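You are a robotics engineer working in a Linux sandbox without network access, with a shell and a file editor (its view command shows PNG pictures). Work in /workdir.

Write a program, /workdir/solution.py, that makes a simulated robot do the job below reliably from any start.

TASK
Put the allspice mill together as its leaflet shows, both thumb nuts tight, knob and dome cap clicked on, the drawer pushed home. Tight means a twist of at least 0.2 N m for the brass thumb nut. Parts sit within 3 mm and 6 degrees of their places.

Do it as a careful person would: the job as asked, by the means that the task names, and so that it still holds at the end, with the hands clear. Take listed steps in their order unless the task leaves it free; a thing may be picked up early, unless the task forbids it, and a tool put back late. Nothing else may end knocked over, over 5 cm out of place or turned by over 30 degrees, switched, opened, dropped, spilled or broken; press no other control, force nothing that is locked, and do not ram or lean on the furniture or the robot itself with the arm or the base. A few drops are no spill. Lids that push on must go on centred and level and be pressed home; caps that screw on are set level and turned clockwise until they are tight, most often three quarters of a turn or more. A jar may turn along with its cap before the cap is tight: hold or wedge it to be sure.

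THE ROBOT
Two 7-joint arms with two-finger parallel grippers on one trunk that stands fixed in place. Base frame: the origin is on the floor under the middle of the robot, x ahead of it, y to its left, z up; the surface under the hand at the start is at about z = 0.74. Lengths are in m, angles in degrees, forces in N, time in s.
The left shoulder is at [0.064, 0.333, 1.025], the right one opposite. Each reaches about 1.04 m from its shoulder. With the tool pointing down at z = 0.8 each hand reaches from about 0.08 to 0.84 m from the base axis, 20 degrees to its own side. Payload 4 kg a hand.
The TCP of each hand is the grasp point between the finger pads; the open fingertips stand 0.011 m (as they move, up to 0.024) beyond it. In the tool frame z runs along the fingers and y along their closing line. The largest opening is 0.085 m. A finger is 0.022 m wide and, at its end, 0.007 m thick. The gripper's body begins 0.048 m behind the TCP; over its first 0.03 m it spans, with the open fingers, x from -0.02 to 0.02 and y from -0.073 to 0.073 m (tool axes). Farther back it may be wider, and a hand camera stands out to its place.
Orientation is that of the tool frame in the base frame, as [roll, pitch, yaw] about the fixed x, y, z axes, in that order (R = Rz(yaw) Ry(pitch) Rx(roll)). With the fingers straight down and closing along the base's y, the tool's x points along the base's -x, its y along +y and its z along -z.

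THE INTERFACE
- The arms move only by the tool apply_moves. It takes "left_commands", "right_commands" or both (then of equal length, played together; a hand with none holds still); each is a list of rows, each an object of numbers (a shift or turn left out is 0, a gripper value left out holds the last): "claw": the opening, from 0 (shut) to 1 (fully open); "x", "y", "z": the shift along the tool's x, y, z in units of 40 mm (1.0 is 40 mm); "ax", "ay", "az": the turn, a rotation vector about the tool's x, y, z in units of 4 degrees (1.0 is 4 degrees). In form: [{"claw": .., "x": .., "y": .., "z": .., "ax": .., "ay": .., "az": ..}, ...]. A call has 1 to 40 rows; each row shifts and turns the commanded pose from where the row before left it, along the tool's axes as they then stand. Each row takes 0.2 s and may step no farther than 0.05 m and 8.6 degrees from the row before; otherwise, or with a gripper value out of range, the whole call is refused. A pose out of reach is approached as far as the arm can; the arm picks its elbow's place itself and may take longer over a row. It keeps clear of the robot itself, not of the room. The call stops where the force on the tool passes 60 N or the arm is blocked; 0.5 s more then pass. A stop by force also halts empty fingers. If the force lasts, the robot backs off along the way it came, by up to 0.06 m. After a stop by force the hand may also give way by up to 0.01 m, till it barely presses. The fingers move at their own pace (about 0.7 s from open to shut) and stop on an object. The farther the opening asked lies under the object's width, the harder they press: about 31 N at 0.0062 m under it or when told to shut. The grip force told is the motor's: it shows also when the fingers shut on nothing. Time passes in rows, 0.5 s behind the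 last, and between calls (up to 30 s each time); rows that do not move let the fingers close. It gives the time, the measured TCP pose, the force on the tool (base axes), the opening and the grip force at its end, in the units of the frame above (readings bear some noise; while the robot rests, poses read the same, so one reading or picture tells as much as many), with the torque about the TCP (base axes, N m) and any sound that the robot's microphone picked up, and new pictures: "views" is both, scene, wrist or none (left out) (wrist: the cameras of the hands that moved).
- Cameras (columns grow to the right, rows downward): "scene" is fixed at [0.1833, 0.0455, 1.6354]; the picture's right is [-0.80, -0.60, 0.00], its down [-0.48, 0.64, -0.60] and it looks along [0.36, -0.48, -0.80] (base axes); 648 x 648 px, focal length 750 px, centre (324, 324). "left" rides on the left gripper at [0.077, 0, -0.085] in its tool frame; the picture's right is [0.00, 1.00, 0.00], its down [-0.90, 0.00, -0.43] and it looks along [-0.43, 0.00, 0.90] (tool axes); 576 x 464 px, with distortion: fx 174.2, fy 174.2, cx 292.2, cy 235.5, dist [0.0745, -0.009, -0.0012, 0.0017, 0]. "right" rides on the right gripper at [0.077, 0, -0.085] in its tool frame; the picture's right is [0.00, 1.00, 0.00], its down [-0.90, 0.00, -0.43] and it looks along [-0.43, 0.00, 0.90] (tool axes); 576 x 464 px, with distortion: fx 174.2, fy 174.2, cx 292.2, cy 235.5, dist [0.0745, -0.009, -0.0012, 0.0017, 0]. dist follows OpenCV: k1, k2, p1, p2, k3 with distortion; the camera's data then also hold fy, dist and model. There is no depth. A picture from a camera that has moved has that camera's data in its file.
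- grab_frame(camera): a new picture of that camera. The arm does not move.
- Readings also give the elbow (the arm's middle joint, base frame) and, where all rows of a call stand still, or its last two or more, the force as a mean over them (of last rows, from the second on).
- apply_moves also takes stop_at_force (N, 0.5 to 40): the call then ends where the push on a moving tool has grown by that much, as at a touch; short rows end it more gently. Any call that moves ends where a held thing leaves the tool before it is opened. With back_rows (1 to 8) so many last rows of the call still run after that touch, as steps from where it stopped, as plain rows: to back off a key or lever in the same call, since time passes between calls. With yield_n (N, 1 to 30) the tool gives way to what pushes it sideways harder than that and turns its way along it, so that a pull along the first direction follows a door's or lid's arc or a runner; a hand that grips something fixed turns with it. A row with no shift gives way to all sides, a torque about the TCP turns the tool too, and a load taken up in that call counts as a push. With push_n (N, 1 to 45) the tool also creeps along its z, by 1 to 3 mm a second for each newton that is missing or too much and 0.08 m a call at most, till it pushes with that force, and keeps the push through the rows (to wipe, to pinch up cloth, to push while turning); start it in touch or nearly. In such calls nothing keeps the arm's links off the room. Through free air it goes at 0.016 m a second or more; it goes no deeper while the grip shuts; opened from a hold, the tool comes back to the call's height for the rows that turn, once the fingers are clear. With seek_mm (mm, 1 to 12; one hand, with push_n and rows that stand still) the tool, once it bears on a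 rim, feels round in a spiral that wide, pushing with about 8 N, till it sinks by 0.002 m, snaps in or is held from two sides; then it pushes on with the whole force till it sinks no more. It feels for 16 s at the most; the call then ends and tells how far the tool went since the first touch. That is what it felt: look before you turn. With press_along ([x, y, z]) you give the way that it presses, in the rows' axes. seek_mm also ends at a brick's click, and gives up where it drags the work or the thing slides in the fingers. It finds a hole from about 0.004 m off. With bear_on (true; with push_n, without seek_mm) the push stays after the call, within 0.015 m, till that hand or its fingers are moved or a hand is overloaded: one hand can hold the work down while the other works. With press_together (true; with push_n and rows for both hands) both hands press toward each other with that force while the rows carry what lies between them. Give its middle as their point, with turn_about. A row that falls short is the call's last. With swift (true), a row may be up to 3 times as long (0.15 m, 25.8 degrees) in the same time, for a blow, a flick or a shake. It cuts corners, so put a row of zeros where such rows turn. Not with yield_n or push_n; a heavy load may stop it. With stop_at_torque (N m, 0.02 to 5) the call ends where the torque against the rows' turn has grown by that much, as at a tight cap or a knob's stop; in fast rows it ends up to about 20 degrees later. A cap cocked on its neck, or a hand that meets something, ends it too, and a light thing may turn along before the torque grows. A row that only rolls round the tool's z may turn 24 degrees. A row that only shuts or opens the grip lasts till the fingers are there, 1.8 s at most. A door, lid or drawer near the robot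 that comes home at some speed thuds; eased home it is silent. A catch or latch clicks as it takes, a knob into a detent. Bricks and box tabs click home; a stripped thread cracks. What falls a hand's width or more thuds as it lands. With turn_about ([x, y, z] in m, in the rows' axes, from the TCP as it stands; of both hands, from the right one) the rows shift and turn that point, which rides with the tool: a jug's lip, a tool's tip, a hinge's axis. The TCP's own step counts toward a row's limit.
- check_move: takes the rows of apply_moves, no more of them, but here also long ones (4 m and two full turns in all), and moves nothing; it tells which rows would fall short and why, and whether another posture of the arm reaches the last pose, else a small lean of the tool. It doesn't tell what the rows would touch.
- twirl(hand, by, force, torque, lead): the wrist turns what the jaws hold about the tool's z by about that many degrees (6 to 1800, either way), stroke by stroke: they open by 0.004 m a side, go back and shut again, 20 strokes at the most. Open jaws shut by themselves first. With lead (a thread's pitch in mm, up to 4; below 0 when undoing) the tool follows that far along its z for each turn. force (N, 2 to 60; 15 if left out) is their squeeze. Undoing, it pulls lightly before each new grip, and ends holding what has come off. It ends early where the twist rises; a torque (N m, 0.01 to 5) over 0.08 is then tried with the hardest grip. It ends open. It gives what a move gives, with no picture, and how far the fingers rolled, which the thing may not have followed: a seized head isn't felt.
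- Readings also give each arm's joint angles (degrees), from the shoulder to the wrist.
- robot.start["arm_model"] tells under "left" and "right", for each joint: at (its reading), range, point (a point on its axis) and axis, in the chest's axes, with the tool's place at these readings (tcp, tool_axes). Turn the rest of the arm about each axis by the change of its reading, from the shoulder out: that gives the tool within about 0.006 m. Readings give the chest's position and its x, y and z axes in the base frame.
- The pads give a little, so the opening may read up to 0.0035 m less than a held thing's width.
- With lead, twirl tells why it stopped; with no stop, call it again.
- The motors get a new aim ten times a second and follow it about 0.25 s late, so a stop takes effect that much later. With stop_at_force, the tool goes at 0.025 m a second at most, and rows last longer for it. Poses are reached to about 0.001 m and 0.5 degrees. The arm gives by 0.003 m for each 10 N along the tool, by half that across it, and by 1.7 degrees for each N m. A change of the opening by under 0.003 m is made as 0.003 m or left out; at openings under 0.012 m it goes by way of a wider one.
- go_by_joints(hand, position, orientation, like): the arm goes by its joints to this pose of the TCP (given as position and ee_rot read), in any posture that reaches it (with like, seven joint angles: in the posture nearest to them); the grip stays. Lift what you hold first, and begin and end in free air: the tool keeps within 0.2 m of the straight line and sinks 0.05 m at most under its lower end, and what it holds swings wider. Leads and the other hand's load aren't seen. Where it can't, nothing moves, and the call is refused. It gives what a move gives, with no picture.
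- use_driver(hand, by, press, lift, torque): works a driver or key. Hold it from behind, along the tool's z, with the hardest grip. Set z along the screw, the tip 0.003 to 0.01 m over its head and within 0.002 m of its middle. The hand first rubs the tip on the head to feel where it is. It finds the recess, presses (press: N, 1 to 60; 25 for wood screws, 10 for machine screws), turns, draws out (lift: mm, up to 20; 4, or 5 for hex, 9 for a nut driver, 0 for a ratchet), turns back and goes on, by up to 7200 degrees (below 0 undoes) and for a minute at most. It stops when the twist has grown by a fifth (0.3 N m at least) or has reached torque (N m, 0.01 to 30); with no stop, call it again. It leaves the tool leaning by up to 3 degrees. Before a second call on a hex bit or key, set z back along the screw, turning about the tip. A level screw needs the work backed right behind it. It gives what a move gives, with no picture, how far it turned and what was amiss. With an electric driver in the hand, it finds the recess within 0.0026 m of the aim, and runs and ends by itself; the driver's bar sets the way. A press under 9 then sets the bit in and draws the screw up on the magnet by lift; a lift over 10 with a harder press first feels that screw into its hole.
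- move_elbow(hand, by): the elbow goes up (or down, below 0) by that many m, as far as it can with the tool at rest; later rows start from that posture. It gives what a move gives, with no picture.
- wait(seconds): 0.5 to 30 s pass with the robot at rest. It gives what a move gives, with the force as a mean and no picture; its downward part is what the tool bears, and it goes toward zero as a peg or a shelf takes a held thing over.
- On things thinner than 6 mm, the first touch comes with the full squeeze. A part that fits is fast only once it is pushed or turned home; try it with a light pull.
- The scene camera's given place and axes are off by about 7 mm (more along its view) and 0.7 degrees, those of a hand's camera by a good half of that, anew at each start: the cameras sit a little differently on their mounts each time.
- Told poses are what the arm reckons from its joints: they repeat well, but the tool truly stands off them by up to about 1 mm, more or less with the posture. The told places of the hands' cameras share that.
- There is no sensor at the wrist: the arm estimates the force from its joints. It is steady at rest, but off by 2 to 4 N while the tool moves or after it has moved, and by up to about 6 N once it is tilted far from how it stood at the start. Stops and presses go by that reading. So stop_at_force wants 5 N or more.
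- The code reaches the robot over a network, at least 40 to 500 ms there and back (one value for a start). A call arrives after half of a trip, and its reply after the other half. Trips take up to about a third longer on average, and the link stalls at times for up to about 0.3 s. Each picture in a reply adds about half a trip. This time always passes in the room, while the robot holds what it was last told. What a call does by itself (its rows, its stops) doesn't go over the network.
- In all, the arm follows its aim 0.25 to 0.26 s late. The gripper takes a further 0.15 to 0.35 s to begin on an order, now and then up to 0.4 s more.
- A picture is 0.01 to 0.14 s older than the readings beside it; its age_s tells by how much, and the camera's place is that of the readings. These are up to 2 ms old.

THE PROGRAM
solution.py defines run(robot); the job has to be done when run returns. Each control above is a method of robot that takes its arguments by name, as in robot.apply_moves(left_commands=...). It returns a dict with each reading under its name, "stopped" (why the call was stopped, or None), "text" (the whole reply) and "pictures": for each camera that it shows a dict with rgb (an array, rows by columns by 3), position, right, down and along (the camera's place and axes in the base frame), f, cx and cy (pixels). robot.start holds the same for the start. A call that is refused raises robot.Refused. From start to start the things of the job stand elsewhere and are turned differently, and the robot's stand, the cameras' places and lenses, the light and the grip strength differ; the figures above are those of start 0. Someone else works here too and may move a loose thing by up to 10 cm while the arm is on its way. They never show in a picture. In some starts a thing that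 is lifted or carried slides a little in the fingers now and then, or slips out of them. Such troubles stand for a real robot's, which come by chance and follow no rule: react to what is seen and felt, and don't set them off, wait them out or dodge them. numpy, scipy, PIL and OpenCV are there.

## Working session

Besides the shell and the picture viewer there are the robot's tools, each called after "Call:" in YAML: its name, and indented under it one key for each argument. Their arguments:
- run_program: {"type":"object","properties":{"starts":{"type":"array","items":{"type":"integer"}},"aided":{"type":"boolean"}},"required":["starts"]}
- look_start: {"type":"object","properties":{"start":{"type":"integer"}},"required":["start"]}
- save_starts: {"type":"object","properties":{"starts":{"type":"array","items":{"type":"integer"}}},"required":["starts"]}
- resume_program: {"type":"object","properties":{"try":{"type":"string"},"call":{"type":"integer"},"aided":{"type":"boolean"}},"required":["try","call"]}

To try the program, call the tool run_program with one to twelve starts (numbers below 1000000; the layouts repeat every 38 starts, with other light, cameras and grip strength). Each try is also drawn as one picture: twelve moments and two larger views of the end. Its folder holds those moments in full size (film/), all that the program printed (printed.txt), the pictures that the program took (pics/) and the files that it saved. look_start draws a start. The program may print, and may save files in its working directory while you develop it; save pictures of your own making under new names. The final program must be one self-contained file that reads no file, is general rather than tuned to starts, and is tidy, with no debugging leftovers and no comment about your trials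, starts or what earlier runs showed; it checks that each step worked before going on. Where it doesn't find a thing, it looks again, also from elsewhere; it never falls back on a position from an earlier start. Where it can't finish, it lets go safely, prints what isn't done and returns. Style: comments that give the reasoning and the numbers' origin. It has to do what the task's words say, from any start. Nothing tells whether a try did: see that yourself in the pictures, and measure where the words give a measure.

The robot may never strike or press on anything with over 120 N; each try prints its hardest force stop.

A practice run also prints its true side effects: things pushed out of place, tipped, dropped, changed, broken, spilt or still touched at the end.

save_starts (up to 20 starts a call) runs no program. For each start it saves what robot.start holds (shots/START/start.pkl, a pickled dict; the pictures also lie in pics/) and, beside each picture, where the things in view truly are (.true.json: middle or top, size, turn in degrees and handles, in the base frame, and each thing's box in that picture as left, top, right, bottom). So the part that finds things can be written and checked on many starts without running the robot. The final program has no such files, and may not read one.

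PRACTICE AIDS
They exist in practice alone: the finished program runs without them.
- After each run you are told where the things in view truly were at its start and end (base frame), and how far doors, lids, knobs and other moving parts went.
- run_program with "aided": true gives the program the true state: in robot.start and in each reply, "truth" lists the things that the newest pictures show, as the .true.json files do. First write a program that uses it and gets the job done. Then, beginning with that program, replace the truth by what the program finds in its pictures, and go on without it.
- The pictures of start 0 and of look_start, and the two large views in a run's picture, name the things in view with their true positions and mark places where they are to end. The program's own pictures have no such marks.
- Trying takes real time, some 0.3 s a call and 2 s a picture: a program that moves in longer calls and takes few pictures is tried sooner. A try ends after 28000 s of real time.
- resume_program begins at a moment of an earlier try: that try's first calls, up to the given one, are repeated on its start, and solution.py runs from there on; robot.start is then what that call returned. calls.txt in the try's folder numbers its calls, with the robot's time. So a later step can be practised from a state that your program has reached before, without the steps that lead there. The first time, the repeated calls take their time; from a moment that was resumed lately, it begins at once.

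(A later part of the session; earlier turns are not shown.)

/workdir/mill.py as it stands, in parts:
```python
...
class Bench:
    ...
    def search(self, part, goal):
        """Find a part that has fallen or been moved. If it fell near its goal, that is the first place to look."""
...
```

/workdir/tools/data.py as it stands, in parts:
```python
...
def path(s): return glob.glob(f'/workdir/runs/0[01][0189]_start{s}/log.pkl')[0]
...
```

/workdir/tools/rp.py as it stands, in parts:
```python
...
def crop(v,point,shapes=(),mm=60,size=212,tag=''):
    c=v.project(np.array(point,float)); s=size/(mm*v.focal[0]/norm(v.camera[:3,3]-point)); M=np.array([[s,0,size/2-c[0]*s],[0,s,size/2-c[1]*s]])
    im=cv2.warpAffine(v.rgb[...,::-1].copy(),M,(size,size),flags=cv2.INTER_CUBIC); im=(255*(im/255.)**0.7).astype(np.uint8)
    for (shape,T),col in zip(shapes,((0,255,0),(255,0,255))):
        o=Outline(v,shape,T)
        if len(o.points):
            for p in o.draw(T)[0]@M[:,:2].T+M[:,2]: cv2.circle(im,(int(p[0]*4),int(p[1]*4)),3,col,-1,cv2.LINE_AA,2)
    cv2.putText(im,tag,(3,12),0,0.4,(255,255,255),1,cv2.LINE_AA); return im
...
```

```bash
cd /workdir && cat > tmp/t036.txt <<'E'
210 625,-391,-84 burr 624,-391,818,97 spindle 624,-391,856 hopper 625,-391,831 bridge 624,-390,858,-84 bush 624,-391,864 ring 624,-391,881 crank 628,-427,898,-83 drawer 595,-394,772,-84 nut 620,-339,869 nut 630,-443,869 cap 625,-392,913 knob 633,-464,906
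211 501,-354,-8 burr 501,-354,818,-8 spindle 502,-355,856 hopper 502,-353,831 bridge 501,-355,858,-9 bush 502,-355,864 ring 502,-355,881 crank 538,-360,898,-8 drawer 497,-384,772,-8 nut 552,-362,869 nut 449,-346,869 cap 503,-355,913 knob 575,-365,905
212 634,-316,93 burr 634,-316,818,-85 spindle 634,-316,856 hopper 634,-316,831 bridge 634,-317,858,-87 bush 634,-316,864 ring 634,-316,881 crank 632,-280,898,94 drawer 664,-314,772,93 nut 637,-368,869 nut 631,-264,869 cap 634,-315,913 knob 629,-243,906
213 643,-360,-95 burr 643,-360,818,86 spindle 643,-360,856 hopper 643,-360,831 bridge 642,-360,858,-95 bush 642,-360,864 ring 642,-360,881 crank 640,-396,898,-95 drawer 613,-357,772,-95 nut 639,-412,869 nut 647,-309,869 cap 642,-361,913 knob 637,-433,906
214 435,-236,38 burr 435,-236,818,39 spindle 436,-236,856 hopper 435,-236,831 bridge 435,-237,858,38 bush 436,-236,864 ring 436,-236,881 crank 464,-213,897,40 drawer 453,-260,772,38 nut 394,-269,869 nut 476,-204,869 cap 437,-235,913 knob 492,-189,905
215 642,-397,-11 burr 642,-397,818,170 hopper 643,-397,831 bridge 642,-397,858,-11 bush 642,-397,864 ring 642,-397,881 crank 678,-404,898,-10 drawer 636,-427,772,-11 nut 591,-387,869 nut 693,-407,869 cap 643,-398,913 knob 714,-410,906
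217 701,-409,-100 burr 701,-409,818,-102 hopper 701,-409,831 bridge 701,-409,858,-100 bush 701,-410,864 ring 701,-410,881 crank 694,-446,897,-101 drawer 671,-403,772,-100 nut 710,-358,869 nut 691,-460,869 cap 701,-411,913 knob 687,-482,905
218 660,-370,-97 burr 660,-370,818,-96 spindle 660,-371,856 hopper 660,-370,831 bridge 659,-370,858,-97 bush 660,-370,864 ring 660,-371,881 crank 655,-407,897,-96 drawer 630,-367,772,-97 nut 666,-318,869 nut 653,-421,869 cap 659,-372,913 knob 651,-444,905
222 718,-358,-87 burr 718,-358,818,92 spindle 718,-358,856 hopper 719,-358,831 bridge 719,-357,858,93 bush 719,-358,864 ring 719,-358,881 crank 721,-395,898,-86 drawer 688,-360,772,-87 nut 715,-306,869 nut 721,-410,869 cap 718,-359,913 knob 723,-431,906
223 446,-431,105 burr 446,-431,818,-75 spindle 446,-431,856 hopper 446,-431,831 bridge 447,-431,858,-75 bush 447,-431,864 ring 447,-431,881 crank 438,-396,898,104 drawer 475,-423,772,105 nut 432,-380,869 nut 459,-481,869 cap 446,-430,913 knob 428,-360,906
224 652,-360,-90 burr 652,-360,818,-89 spindle 652,-360,856 hopper 652,-360,831 bridge 651,-359,858,-90 bush 652,-360,864 ring 652,-360,881 crank 652,-396,898,-89 drawer 622,-360,772,-90 nut 652,-308,869 nut 652,-412,869 cap 652,-361,913 knob 653,-433,906
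225 602,-319,-95 burr 602,-319,818,84 spindle 601,-319,856 hopper 602,-319,831 bridge 601,-318,858,-95 bush 601,-319,864 ring 602,-319,881 crank 599,-355,898,-93 drawer 572,-315,772,-95 nut 607,-267,869 nut 597,-371,869 cap 601,-320,913 knob 598,-392,906
E
cat > tmp/k1.py <<'E'
import numpy as np,sys
N=dict(crank=(35.5,0),drawer=(0,-30),knob=(72,0))
for l in open(sys.argv[1]):
    w=l.split(); bx,by,a=map(float,w[1].split(',')); c,s=np.cos(np.radians(a)),np.sin(np.radians(a)); out=[]
    for n,v in zip(w[2::2],w[3::2]):
        v=list(map(float,v.split(','))); dx,dy=v[0]-bx,v[1]-by; p=np.array([c*dx+s*dy,-s*dx+c*dy])
        p-= (52*np.sign(p[0]),0) if n=='nut' else N.get(n,(0,0))
        out.append(f'{n} {p[0]:+.1f},{p[1]:+.1f}' if n in('knob','cap','crank') else f'{n[:3]} {np.hypot(*p):.1f}')
        if len(v)>3: out[-1]+=f'/{(v[3]-a+90)%180-90:+.0f}°'
    print(w[0],' '.join(out))
E
python3 tmp/k1.py tmp/t036.txt
python3 - <<'E'
from PIL import Image,ImageDraw
import glob,os
ims=[]
for d in sorted(glob.glob('/workdir/runs/036_start*')):
    fs=sorted(glob.glob(d+'/pics/*right.png')); im=Image.open(fs[-1]).convert('RGB').crop((110,40,470,400)); ImageDraw.Draw(im).text((4,4),d[-3:]+' '+os.path.basename(fs[-1])+' n=%d'%len(fs),fill=(255,255,0)); ims.append(im)
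M=Image.new('RGB',(360*4,360*3))
for i,im in enumerate(ims): M.paste(im,(i%4*360,i//4*360))
M.save('/workdir/tmp/m.png')
E
```

```text
210 bur 1.0/+1° spi 1.0 hop 0.0 bri 1.4/+0° bus 1.0 rin 1.0 crank +0.6,-0.8/+1° dra 0.2/+0° nut 0.5 nut 0.5 cap +1.0,-0.1 knob +1.4,+0.3
211 bur 0.0/+0° spi 1.4 hop 1.4 bri 1.0/-1° bus 1.4 rin 1.4 crank +2.0,-0.8/+0° dra 0.3/+0° nut 0.9 nut 0.9 cap +2.1,-0.7 knob +2.8,-0.6
212 bur 0.0/+2° spi 0.0 hop 0.0 bri 1.0/+0° bus 0.0 rin 0.0 crank +0.6,+0.1/+1° dra 0.4/+0° nut 0.3 nut 0.3 cap +1.0,-0.1 knob +1.2,+1.2
213 bur 0.0/+1° spi 0.0 hop 0.0 bri 1.0/+0° bus 1.0 rin 1.0 crank +0.6,+0.1/+0° dra 0.4/+0° nut 0.6 nut 1.0 cap +1.1,-0.9 knob +1.2,+0.4
214 bur 0.0/+1° spi 1.0 hop 0.0 bri 1.0/+0° bus 1.0 rin 1.0 crank +1.5,+0.3/+2° dra 0.6/+0° nut 1.0 nut 0.0 cap +2.2,-0.4 knob +1.9,+1.9
215 bur 0.0/+1° hop 1.0 bri 0.0/+0° bus 0.0 rin 0.0 crank +1.2,-0.0/+1° dra 0.6/+0° nut 0.1 nut 0.1 cap +1.2,-0.8 knob +1.2,+1.0
217 bur 0.0/-2° hop 0.0 bri 0.0/+0° bus 1.0 rin 1.0 crank +2.2,-0.5/-1° dra 0.9/+0° nut 0.2 nut 1.0 cap +2.0,+0.3 knob +2.3,-1.1
218 bur 0.0/+1° spi 1.0 hop 0.0 bri 1.0/+0° bus 0.0 rin 1.0 crank +1.8,-0.5/+1° dra 0.7/+0° nut 0.5 nut 0.9 cap +2.1,-0.7 knob +2.5,+0.1
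222 bur 0.0/-1° spi 0.0 hop 1.0 bri 1.4/+0° bus 1.0 rin 1.0 crank +1.6,+1.1/+1° dra 0.4/+0° nut 0.3 nut 0.3 cap +1.0,-0.1 knob +1.2,+1.2
223 bur 0.0/+0° spi 0.0 hop 0.0 bri 1.0/+0° bus 1.0 rin 1.0 crank +0.4,-1.3/-1° dra 0.2/+0° nut 0.9 nut 0.5 cap +1.0,-0.3 knob +1.2,-1.0
224 bur 0.0/+1° spi 0.0 hop 0.0 bri 1.4/+0° bus 0.0 rin 0.0 crank +0.5,-0.0/+1° dra 0.0/+0° nut 0.0 nut 0.0 cap +1.0,-0.0 knob +1.0,+1.0
225 bur 0.0/-1° spi 1.0 hop 0.0 bri 1.4/+0° bus 1.0 rin 0.0 crank +0.6,+0.1/+2° dra 1.4/+0° nut 0.5 nut 0.5 cap +1.1,-0.9 knob +1.1,+2.4
```

View /workdir/tmp/m.png

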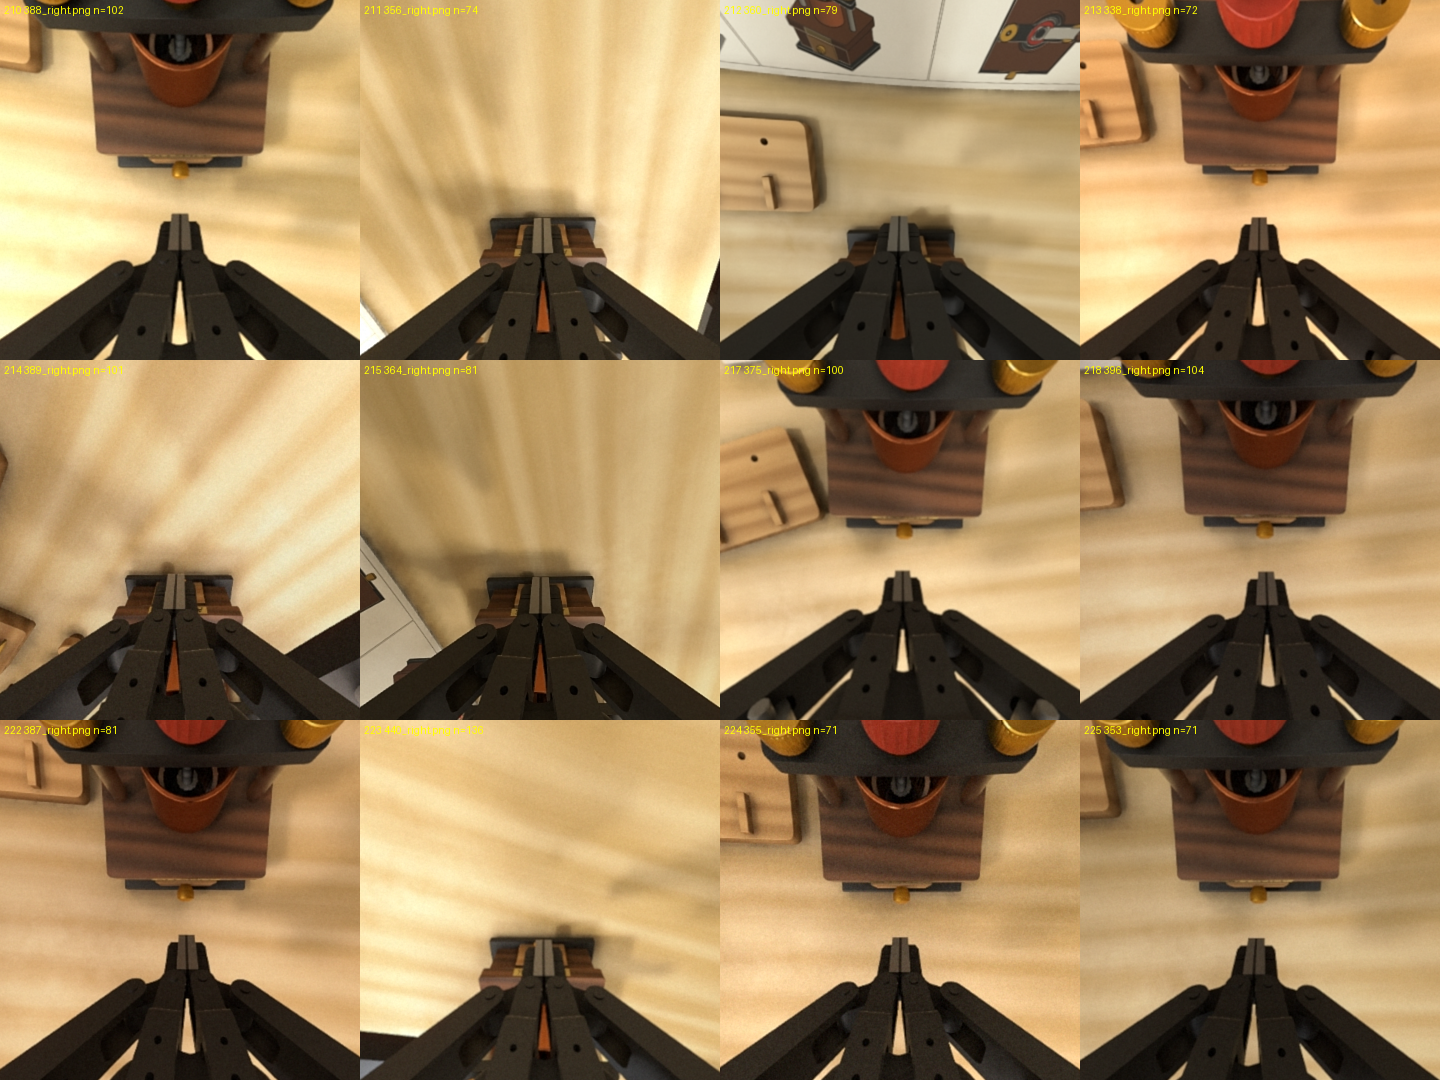

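```bash
cd /workdir && for d in runs/024_start* runs/026_start* runs/029_start* runs/035_start*; do [ -f $d/log.txt ] && python3 - $d <<'E'
import sys,re
d=sys.argv[1]; out=[]
for l in open(d+'/log.txt'):
    m=re.search(r'part (bridge|nut|bush|ring) (\d) q ([-\d.]+) \[\s*([-\d.e+]+)\s+([-\d.e+]+)',l)
    if m and m[1]!='nut': out.append(f'{m[1][:2]} {float(m[4]):+.1f},{float(m[5]):+.1f}')
    if 'sink nut' in l: out.append('N'+re.search(r'calls (\d+)',l)[1])
    if 'nut after' in l: out.append('S')
    if 'sink bridge' in l: out.append('B'+re.search(r'\[.*?\]',l)[0].replace('  ',' '))
if len(out)>4: print(d[5:],' '.join(out)[:230])
E
done
```

```text
024_start64 B[-0.2 0.3 -0. ] br +0.0,-0.1 N3 br -0.4,+0.2 br -0.7,-0.4 S N3 br -0.2,-0.3 br -0.7,-0.0 S bu -0.7,+0.2 ri -1.0,+0.2
024_start69 B[-1.3 0.4 -0.1] br -1.1,-0.3 N3 br -0.5,-0.1 br -1.0,+0.1 S N3 br -0.3,-0.1 br -0.4,+0.2 S bu +0.3,-1.2 ri +0.6,-0.7
024_start78 B[-1.1 0.6 -0.3] br -0.8,+0.6 N3 br -0.5,+0.4 br -0.2,+0.3 S N3 br -0.4,+0.8 br -0.3,+0.5 S bu -0.2,+0.8 ri -0.2,+0.2
024_start8 N3 B[1.8 0.3 0. ] br +0.4,-0.2 N3 br -0.6,-0.8 br -0.7,+0.6 S N3 br -0.0,-0.4 br +0.3,+0.4 S bu +0.5,-0.6 ri -0.5,-0.1
024_start86 B[-0.5 0.3 0.2] br -0.6,-0.6 N3 br -0.3,-0.6 br -0.2,-0.9 S N4 br -0.2,-0.6 br -0.4,-0.7 S bu -0.3,-0.3 ri -0.2,-0.7
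026_start43 B[-0.3 0.2 -0.3] br -0.2,+0.5 N3 br -1.6,+0.4 br -0.8,+0.4 S N3 br -0.8,+0.9 br -0.8,+0.3 S bu +0.2,+0.6 ri -0.0,+0.3
026_start45 B[ 0.6 0.1 -0.1] br +0.4,-0.3 N3 br -1.0,-0.4 br -1.9,-0.6 S N3 br -1.1,-0.5 br +0.2,-0.7 S bu -0.3,-0.2 ri -0.2,-0.7
026_start47 B[-1.9 -0.4 -0.6] br -0.8,+0.2 N3 br -1.7,+0.3 br -1.4,-0.3 S N3 br -0.3,+0.8 br -0.0,-0.7 S bu +1.7,-0.2 ri +0.9,+0.5
026_start51 B[ 0.1 -0.6 0. ] br -0.8,-0.1 N3 br -3.1,+0.6 br -1.9,+0.0 S N3 br -0.4,-0.0 br -0.8,-0.0 S bu -0.2,+0.4 ri +0.4,+0.7
026_start56 B[-0.5 -0.6 -0.1] br -0.4,+0.4 N3 br -0.7,+0.2 br -0.7,+1.0 S N3 br -0.5,+0.3 br -1.0,+0.5 S bu -2.0,+0.1 ri -1.7,-0.5
026_start64 B[0.2 0.6 0.9] br -0.1,-0.1 N3 br +0.2,+0.5 br -0.1,-0.1 S N3 br -0.1,+0.2 br -0.3,-0.3 S bu -0.5,+0.3 ri +0.3,-0.6
026_start67 B[-0.1 -0.1 0.1] br -0.5,-0.1 N3 br -0.0,-0.1 br -1.0,-1.1 S N3 br +0.2,+0.5 br -0.2,-0.9 S bu -0.5,+0.3 ri +0.0,+0.9
026_start68 B[-0.  0.2 -0.2] br +0.2,-0.0 N3 br -0.6,-0.0 br -0.7,+0.1 S N3 br -0.6,+0.4 br -0.5,+0.0 S bu -0.6,+0.3 ri -0.1,+0.3
026_start69 B[ 0. -0.2 0.8] br -1.2,+0.7 N3 br -0.8,+0.8 br -1.8,+0.4 S N3 br -0.7,+0.9 br -1.0,+1.2 S bu -0.3,+0.5 ri -0.1,+0.1
029_start22 B[-3.3 1.2 0.1] br +0.6,-0.3 N3 br +0.7,-0.4 br +0.8,+0.0 S N3 br +1.1,-0.9 br +1.6,+0.1 S bu +0.8,-0.3 ri +0.4,-0.5
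029_start28 B[0.1 0.2 0.5] br -0.3,+0.4 N3 br -1.0,+0.8 br -1.6,+0.4 S N3 br -0.8,+1.0 br -0.8,+0.3 S bu -1.1,+0.2 ri -0.5,-0.2
029_start32 B[0.4 0.3 0. ] br +0.4,-0.1 N4 br -0.8,-0.4 br -0.8,+0.1 S N3 br -0.4,-0.1 br -0.8,-0.8 S bu -0.7,-0.0 ri +0.0,-0.1
029_start37 B[-1.4 0.5 0. ] br -1.3,+0.4 N3 br -0.7,+0.6 br -1.6,-1.0 S N3 br -0.7,-0.5 br -0.9,-1.1 S
```

```bash
cd /workdir && cat src/c_camera.py src/d_fit.py src/e_search.py
```

```text
# ---------------------------------------------------------------------------
# The gripper and its camera
# ---------------------------------------------------------------------------

OPEN = 85.0
# Where the camera is told to sit on the tool (columns: the picture's right, down, along).
TOLD_MOUNT = pose((76.9, 0, -84.2), (0, -25.48, 0)) @ flat(yaw=90)


def fingertip(width):
    """How far the fingertips stand beyond the TCP: the fingers swing on 57 mm links."""
    return np.sqrt(57 ** 2 - (width / 2 - 5.6) ** 2) - 32.5


def gripper_blocks(width):
    """Pads, finger backs, links and body in the tool frame, at this opening."""
    y, z = width / 2, fingertip(width)
    blocks = [Block(around(20), around(max(y + 31, 61)), (-95, -48))]
    for s in (-1, 1):
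        blocks += [Block(around(11), (s * y, s * (y + 7)), (z - 38, z)),
                   Block(around(12), (s * (y + 5), s * (y + 14)), (z - 38, z - 11)),
                   Block(around(14), (s * (y + 5), s * (y + 22)), (z - 45, z - 26)),
                   Block(around(20), (s * (y + 1), s * (y + 31)), (-48, z - 38))]
    return blocks


class View:
    """One picture of the hand camera, with the tool's pose and the camera's place on the tool."""

    def __init__(self, picture, width, mount=TOLD_MOUNT):
        told = np.eye(4)
        axes = np.array([picture['right'], picture['down'], picture['along']]).T
        told[:3, :3] = Rotation.from_matrix(axes).as_matrix()
        told[:3, 3] = np.asarray(picture['position']) * 1000
        self.tool = told @ inv(TOLD_MOUNT)
        self.mount, self.width = mount, width
        self.rgb = np.asarray(picture['rgb'])
        self.focal = np.array([picture['f'], picture.get('fy', picture['f'])])
        self.centre = np.array([picture['cx'], picture['cy']])
        self.dist = np.asarray(picture.get('dist', np.zeros(5)), float)

    @property
    def camera(self):
        return self.tool @ self.mount

    def but(self, **changes):
        view = copy.copy(self)
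        vars(view).update(changes)
        return view

    def shrunk(self, by):
        """A smaller picture with softer edges, for rough searches."""
        field = cv2.GaussianBlur(self.field, None, 0.8 * by)[::by, ::by].copy()
        return self.but(rgb=self.rgb[::by, ::by], free=self.free[::by, ::by].copy(), field=field,
                        focal=self.focal / by, centre=self.centre / by)

    def pixels(self, points):
        """Where points that are given in the camera's frame show in the picture."""
        x, y = np.moveaxis(points[..., :2] / np.maximum(points[..., 2:], 1), -1, 0)
        k1, k2, p1, p2, _ = self.dist
        r2 = np.minimum(x * x + y * y, 6)  # 6 lies beyond the picture's corners
        gain = 1 + k1 * r2 + k2 * r2 * r2
        return np.stack([x * gain + 2 * p1 * x * y + p2 * (r2 + 2 * x * x),
                         y * gain + p1 * (r2 + 2 * y * y) + 2 * p2 * x * y], -1) * self.focal + self.centre

    def project(self, points):
        return self.pixels(apply(inv(self.camera), points))

    def field(self):
        return edge_field(self.rgb)

    def free(self):
        """1 where the picture shows the room, 0 on the gripper and along the border."""
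        mask = np.zeros(self.rgb.shape[:2], np.uint8)
        mask[4:-4, 4:-4] = 1
        for block in gripper_blocks(self.width):
            hull = cv2.convexHull(self.pixels(apply(inv(self.mount), block.corners())).astype(np.int32))
            cv2.fillConvexPoly(mask, hull, 0)
        return cv2.erode(mask, np.ones((5, 5), np.uint8))


def sample(image, uv, how=cv2.INTER_LINEAR):
    """The image's values at a table of pixel places."""
    return cv2.remap(image, uv.astype(np.float32), None, how)


# Brightness and two colour differences. Hue counts more than in plain RGB, as steel is about as bright as the wood.
CHANNELS = np.array([[1 / 3, 1 / 3, 1 / 3], [1, 0, -1], [0.5, -1, 0.5]])


def edge_field(rgb):
    """Per pixel a complex number: its angle is twice the edge normal's, its size goes to 1 at clear edges.

    Contrast is taken as a ratio, so shade and sun count alike; wood grain stays well under the 0.05 a pixel
    at which the size is one half."""
    level = cv2.transform(np.log(rgb.astype(np.float32) + 25), CHANNELS)
    gx, gy = (cv2.Scharr(level, cv2.CV_32F, dx, 1 - dx, scale=1 / 32) for dx in (1, 0))
    xx, yy, xy = (cv2.transform(p, np.ones((1, 3))) for p in (gx * gx, gy * gy, gx * gy))
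    return np.dstack([xx - yy, 2 * xy]) / (xx + yy + 0.05 ** 2)[..., None]


# ---------------------------------------------------------------------------
# Fitting shapes to the edges in pictures
# ---------------------------------------------------------------------------

def hidden(points, eye, things):
    """Which of the points lie behind one of the things, which are pairs of a shape and a pose."""
    behind = np.zeros(len(points), bool)
    for shape, T in things:
        behind |= shape.hides(apply(inv(T), points), apply(inv(T), eye))
    return behind


def with_normals(uv, farther):
    """Pixels on edges and the edges' normals there, from pixels a little farther along them."""
    return uv, (farther - uv)[:, ::-1] * (1, -1) / np.maximum(norm(farther - uv), 1e-9)[:, None]


class Outline:
    """The edges that a shape at about a known pose shows in one view."""

    def __init__(self, view, shape, T, hidden_by=(), held=False):
        self.view = view
        eye = view.camera[:3, 3]
        self.scale = (inv(view.camera) @ T)[2, 3] / view.focal[0]  # mm a pixel
        self.spacing = max(1.5 * self.scale, 0.8)
        e = shape.edges(apply(inv(T), eye), self.spacing)
        points = apply(T, e[:, :3])
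        shows = ~hidden(points, eye, hidden_by)
        free = np.ones(view.rgb.shape[:2], np.uint8) if held else view.free
        if len(e):
            shows &= sample(free, view.project(points)[None], cv2.INTER_NEAREST)[0] > 0
        self.points, self.along = e[shows, :3], e[shows, 3:]
        self.share = shows.mean() if len(e) else 0.0

    def draw(self, T, mount=None):
        """The points' pixels with the shape at T, and pixels a little farther along each edge."""
        seen = inv(self.view.camera if mount is None else self.view.tool @ mount) @ T
        return [self.view.pixels(apply(seen, self.points + along * self.along)) for along in (0, 0.1)]

    def score(self, T, shifts=np.zeros((1, 3))):
        """How well the picture's edges agree with the shape at T, for each of these shifts."""
        uv, normals = with_normals(*self.draw(T))
        some = slice(None, None, 1 + len(uv) // 150)
        points = apply(inv(self.view.camera) @ T, self.points[some])
        return agreement(self.view.field, self.view.pixels(points + (shifts @ self.view.camera[:3, :3])[:, None]), normals[some])


def nearest_edges(rgb, uv, normals, reach):
    """How far along each normal the best edge lies (pixels), and how clear it is (0 to 1)."""
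    steps = np.arange(-reach - 0.75, reach + 0.8, 0.25)
    profile = sample(rgb.astype(np.float32), uv[:, None] + steps[:, None] * normals[:, None], cv2.INTER_CUBIC)
    slope = norm((profile[:, 4:] - profile[:, :-4]) @ CHANNELS.T)
    left, middle, right, steps = slope[:, :-2], slope[:, 1:-1], slope[:, 2:], steps[3:-3]
    peaks = np.where((middle > left) & (middle >= right), middle, 0)
    best = np.argmax(peaks / (1 + (2 * steps / reach) ** 2), axis=1)
    left, middle, right, peak = (a[np.arange(len(uv)), best] for a in (left, middle, right, peaks))
    between = (right - left) / np.maximum(2 * (2 * middle - left - right), 1e-6)
    contrast = peak / (profile[np.arange(len(uv)), best + 3].mean(axis=1) + 25)
    return steps[best] + 0.25 * np.clip(between, -1, 1), contrast ** 2 / (contrast ** 2 + 0.06 ** 2)


def refine(sights, x, spread, reaches=(2, 1.5, 1.5, 1.25)):
    """Shift the numbers x until the drawn edges lie on the pictures' edges.

    `sights` are (picture, weight, draw) with draw(x) giving pixels and a second set of pixels a little farther
    along each edge. `spread` tells how far each number is likely to lie from zero."""
    x = np.array(x, float)
    for reach in reaches:
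        rows, misses, weights = [], [], []
        for rgb, weight, draw in sights:
            uv, normals = with_normals(*draw(x))
            miss, clear = nearest_edges(rgb, uv, normals, reach)
            rows.append(np.array([np.sum((draw(x + d)[0] - uv) * normals, axis=1) / 0.01
                                  for d in np.eye(len(x)) * 0.01]).T)
            misses.append(miss)
            weights.append(weight * clear)
        J, miss, weight = np.vstack(rows), np.concatenate(misses), np.concatenate(weights)
        prior, step = (0.5 / np.asarray(spread, float)) ** 2, np.zeros(len(x))
        for tolerance in (1.0, 0.5, 0.35, 0.35):  # pixels; edges that miss by more count less and less
            w = weight / (1 + ((miss - J @ step) / tolerance) ** 2)
            step = np.linalg.solve(J.T @ (J * w[:, None]) + np.diag(prior), J.T @ (w * miss) - prior * x)
        x += step
    return x


def doubled(normals):
    """The edge field's values for clear edges with these normals."""
    return np.stack([normals[..., 0] ** 2 - normals[..., 1] ** 2, 2 * normals[..., 0] * normals[..., 1]], -1)


def agreement(field, uv, normals):
    """Mean match (-1 to 1) of the edge field with edges at these pixels; uv may hold many tries in its rows."""
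    return np.mean(np.sum(sample(field, uv) * doubled(normals), axis=-1), axis=-1)


def grid(*spans):
    """All combinations of values from (half range, step) pairs."""
    return np.array(list(itertools.product(*[np.arange(-(n := int(half / step)), n + 1) * step for half, step in spans])))


def match(outlines, T, shifts=np.zeros((1, 3))):
    """The outlines' mean score for each shift; near and free views count most."""
    shares = [o.share / o.scale ** 2 for o in outlines]
    return np.average([o.score(T, shifts) for o in outlines], axis=0, weights=shares)


def displaced(T, frame, x):
    """T, shifted along and turned about the axes of a frame."""
    return frame @ pose(x[:3], x[3:]) @ inv(frame) @ T


def scan(outlines, T, frame, search, step):
    """Try out shifts and turns of T as far as the six numbers of `search` say. Gives the best match and its numbers."""
    turn_step = np.degrees(1.5 * step / norm(apply(inv(frame) @ T, outlines[0].points)).max())
    shifts, best = grid(*[(half, step) for half in search[:3]]), (-1.0, None)
    for turn in grid(*[(half, turn_step) for half in search[3:]]):
        scores = match(outlines, displaced(T, frame, np.r_[0, 0, 0, turn]), shifts @ frame[:3, :3].T)
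        if scores.max() > best[0]:
            best = scores.max(), np.r_[shifts[scores.argmax()], turn]
    return best


def fit(outlines, T, spread, search=(0,) * 6, frame=None):
    """The pose near T in which a thing's outlines match best, and how well they do.

    `spread` tells how far the thing is likely to be shifted along and turned about the axes of `frame` (its own,
    if none is given); 0 holds it fast. `search` tells how far each of the six is tried out first."""
    outlines = [o for o in outlines if len(o.points) >= 8]
    if not outlines:
        return T, 0.0
    frame, spread = T if frame is None else frame, np.array(spread, float)
    start = scan(outlines, T, frame, search, min(o.scale for o in outlines))[1]
    free = np.eye(6)[:, spread > 0]
    sights = [(o.view.rgb, 1.0, lambda x, o=o: o.draw(displaced(T, frame, free @ x))) for o in outlines]
    found = displaced(T, frame, free @ refine(sights, start @ free, spread @ free))
    return found, float(match(outlines, found)[0])


def fit_upright(outlines, T, reach, turn=0.0):
    """`fit` for a thing that stands at a known height, within `reach` of T and turned by up to `turn`."""
    return fit(outlines, T, (reach + 1, reach + 1, 0, 0, 0, 2 * turn), (reach, reach, 0, 0, 0, turn))


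def finger_edges():
    """Edges of the open pads and of the palm's notch, in the tool frame: the camera's own calibration target."""
    edges = []
    for s in (-1, 1):
        y = s * 42.55
        edges += [line((-10.57, y, -24), (-10.57, y, 6), 1.2), line((-7, y, 10.88), (7, y, 10.88), 1.0),
                  line((8.72, y + s, 10.88), (8.72, y + 6 * s, 10.88), 0.6),
                  line((11, y + 1.54 * s, -24), (11, y + 1.54 * s, 6), 1.5),
                  line((11, y + 2 * s, -26.28), (11, y + 7 * s, -26.28), 0.6),
                  line((9.84, 9 * s, -48.16), (9.84, 14.5 * s, -48.16), 0.4),
                  line((9.84, 1.5 * s, -49.89), (9.84, 6.5 * s, -48.55), 0.5)]
    return np.vstack(edges)


def mount_of(x):
    return TOLD_MOUNT @ pose(x[:3], x[3:6])


MOUNT_SPREAD = (3, 3, 6, 0.3, 0.3, 0.3)  # mm and degrees, from the stated tolerance of the camera's mount


def finger_sight(views):
    """The open fingers as a sight for `refine`, and the camera's offset that they give by themselves."""
    view, edges = views[0], finger_edges()
    # The fingers stand still while the room passes behind them, so the brighter values make a clean background.
    rgb = np.sort([v.rgb for v in views], axis=0)[3 * len(views) // 4]

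    def draw(x):
        back = inv(mount_of(x))
        return [view.pixels(apply(back, edges[:, :3] + along * edges[:, 3:])) for along in (0, 0.1)]

    field, x = edge_field(rgb), np.zeros(6)
    for blur, spans in ((2.0, [(10, 1), (10, 1), (22, 1.5)]), (0.7, [(2, 0.4), (2, 0.4), (3, 0.5)])):
        normals = with_normals(*draw(x))[1]
        points, shifts = apply(inv(mount_of(x)), edges[::2, :3]), grid(*spans)
        soft = cv2.GaussianBlur(field, None, blur)
        scores = np.concatenate([agreement(soft, view.pixels(points - part[:, None]), normals[::2])
                                 for part in np.array_split(shifts, 20)])
        x[:3] += shifts[scores.argmax()]
    sight = rgb, 3.0, draw
    return sight, refine([sight], x, MOUNT_SPREAD)


def calibrate(views, box_views, B):
    """The camera's mount and the box's pose, from the open fingers and from the box as seen from several sides."""
    fingers, x = finger_sight(views)
    x = np.r_[x, np.zeros(4)]

    def box_at(x):
        return B @ flat(*x[6:])

    sights = [(view.rgb, 0.3, lambda x, o=Outline(view, SHAPES['box'], B): o.draw(box_at(x), mount_of(x)))
              for view in box_views]
    x = refine([fingers, *sights], x, (*MOUNT_SPREAD, 5, 5, 1.5, 3), (3, 2, 1.5, 1.5, 1.25))
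    return mount_of(x), box_at(x)


# ---------------------------------------------------------------------------
# Finding things on the table
# ---------------------------------------------------------------------------

CELL = 2.0  # mm; about what a pixel covers from the survey's height
BENCH = (150, 1030), (-950, 110)  # x and y of the table that is searched: what the right arm reaches


class Plan:
    """The pictures laid over each other as a plan of the table, cut at any height.

    Edges that lie at that height fall on each other and stay; all others smear."""

    def __init__(self, views, region=BENCH):
        self.views = views
        self.origin = np.array(region)[:, 0]
        self.size = tuple(int(np.ceil((hi - lo) / CELL / 4)) * 4 for lo, hi in region)
        self.cuts = {}

    def layers(self, z):
        """Each picture as it falls on the plane z, with weights that favour near and steep views."""
        xs, ys = (lo + CELL * (np.arange(0, n, 4) + 1.5) for lo, n in zip(self.origin, self.size))
        points = np.dstack([*np.meshgrid(xs, ys), np.full((len(ys), len(xs)), z)])
        for view in self.views:
            way = view.camera[:3, 3] - points
            weight = (way[..., 2] * 300 / norm(way) ** 2) ** 3 * (way @ view.camera[:3, 2] < -0.3 * norm(way))
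            uv, weight = (cv2.resize(a.astype(np.float32), self.size) for a in (view.project(points), weight))
            yield sample(view.rgb, uv), weight * cv2.erode(sample(view.free, uv, cv2.INTER_NEAREST), None)

    def cut(self, z):
        if z not in self.cuts:
            field, total = 0, 0.01
            for rgb, weight in self.layers(z):
                field, total = field + edge_field(rgb) * weight[..., None], total + weight
            self.cuts[z] = cv2.GaussianBlur(field / total[..., None], None, 0.6)
        return self.cuts[z]

    def candidates(self, shape, foot, levels, period, count):
        """Poses in which the edges that a shape has at these levels match the cuts there."""
        edges = np.vstack([s.edges(np.array([0, 0, 1e4]), 1.0) for s in (*shape.solids, *shape.holes)])
        edges = edges[(shape.on_surface(edges[:, :3])) & (np.abs(edges[:, 5]) < 0.1)]
        layers = [edges[np.abs(edges[:, 2] - level) < 2.5] for level in levels]
        half = int(shape.radius / CELL) + 2
        fields = [cv2.copyMakeBorder(self.cut(foot + level), *[half] * 4, cv2.BORDER_CONSTANT) for level in levels]
        best, yaws = np.full(self.size[::-1], -1, np.float32), np.zeros(self.size[::-1])
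        for yaw in np.arange(0, period, 5) if period else [0]:
            score = 0
            for field, layer in zip(fields, layers):
                points, along = apply(flat(yaw=yaw), layer[:, :3]), apply(flat(yaw=yaw), layer[:, 3:])
                stencil = np.zeros((2 * half + 1, 2 * half + 1, 2), np.float32)
                cells = np.round(points[:, 1::-1] / CELL).astype(int).T + half
                np.add.at(stencil, tuple(cells), np.c_[along[:, 1] ** 2 - along[:, 0] ** 2, -2 * along[:, 0] * along[:, 1]])
                score = score + cv2.matchTemplate(field, stencil / sum(map(len, layers)), cv2.TM_CCORR)
            yaws[score > best] = yaw
            best = np.maximum(best, score)
        found = []
        for _ in range(count):
            _, score, _, (i, j) = cv2.minMaxLoc(best)
            found.append((score, flat(*(self.origin + CELL * np.array([i, j])), foot, yaws[j, i])))
            cv2.circle(best, (i, j), 6, -1, -1)
        return found


def best_outlines(views, shape, T, hidden_by=(), count=4):
    """The shape's outlines in the views that show it largest and most freely."""
    middle = apply(T, (0, 0, shape.height / 2))

    def merit(view):
        way = view.camera[:3, 3] - middle
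        u, v = view.project(middle).astype(int)
        inside = way @ view.camera[:3, 2] < -40 and 0 <= v < view.rgb.shape[0] and 0 <= u < view.rgb.shape[1]
        return way[2] / norm(way) ** 2 if inside and view.free[v, u] else 0

    ranked = sorted(((merit(v), i) for i, v in enumerate(views)), reverse=True)
    outlines = (Outline(views[i], shape, T, hidden_by) for m, i in ranked if m > 0.4 * ranked[0][0])
    return list(itertools.islice((o for o in outlines if o.share > 0.5), count))


def tint(outlines, T):
    """A thing's colour against the table around it: log ratios of brightness, red to green and blue to green."""
    ratios = []
    for outline in outlines:
        view = outline.view
        hull = cv2.convexHull(outline.draw(T)[0].astype(np.float32))
        x, y, w, h = cv2.boundingRect(hull)
        x, y = max(x - 12, 0), max(y - 12, 0)
        window = np.s_[y:y + h + 24, x:x + w + 24]
        rgb, free = view.rgb[window], view.free[window] > 0
        mask = cv2.fillConvexPoly(np.zeros(free.shape, np.uint8), np.round(hull - (x, y)).astype(np.int32), 1)
        inside, outside = cv2.erode(mask, None) > 0, free & (cv2.dilate(mask, None, iterations=3) == 0)
        if inside.any() and outside.any():
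            ratios.append(np.log((np.median(rgb[inside], axis=0) + 10) / (np.median(rgb[outside], axis=0) + 10)))
    r, g, b = np.median(ratios, axis=0) if ratios else np.zeros(3)
    return np.array([g, r - g, b - g])


def contrast(views, shape, T, bright, dark, channel=0):
    """How much brighter a thing is at some of its points than at others, in the views that show them all."""
    points, found = np.array([*bright, *dark], float), []
    for view in views:
        uv = view.project(apply(T, points))[None]
        if sample(view.free, uv, cv2.INTER_NEAREST).all() and not shape.hides(points, apply(inv(T), view.camera[:3, 3])).any():
            level = (np.log(sample(view.rgb, uv)[0] + 25.0) @ CHANNELS.T)[:, channel]
            found.append(level[:len(bright)].mean() - level[len(bright):].mean())
    return float(np.median(found)) if found else None
```

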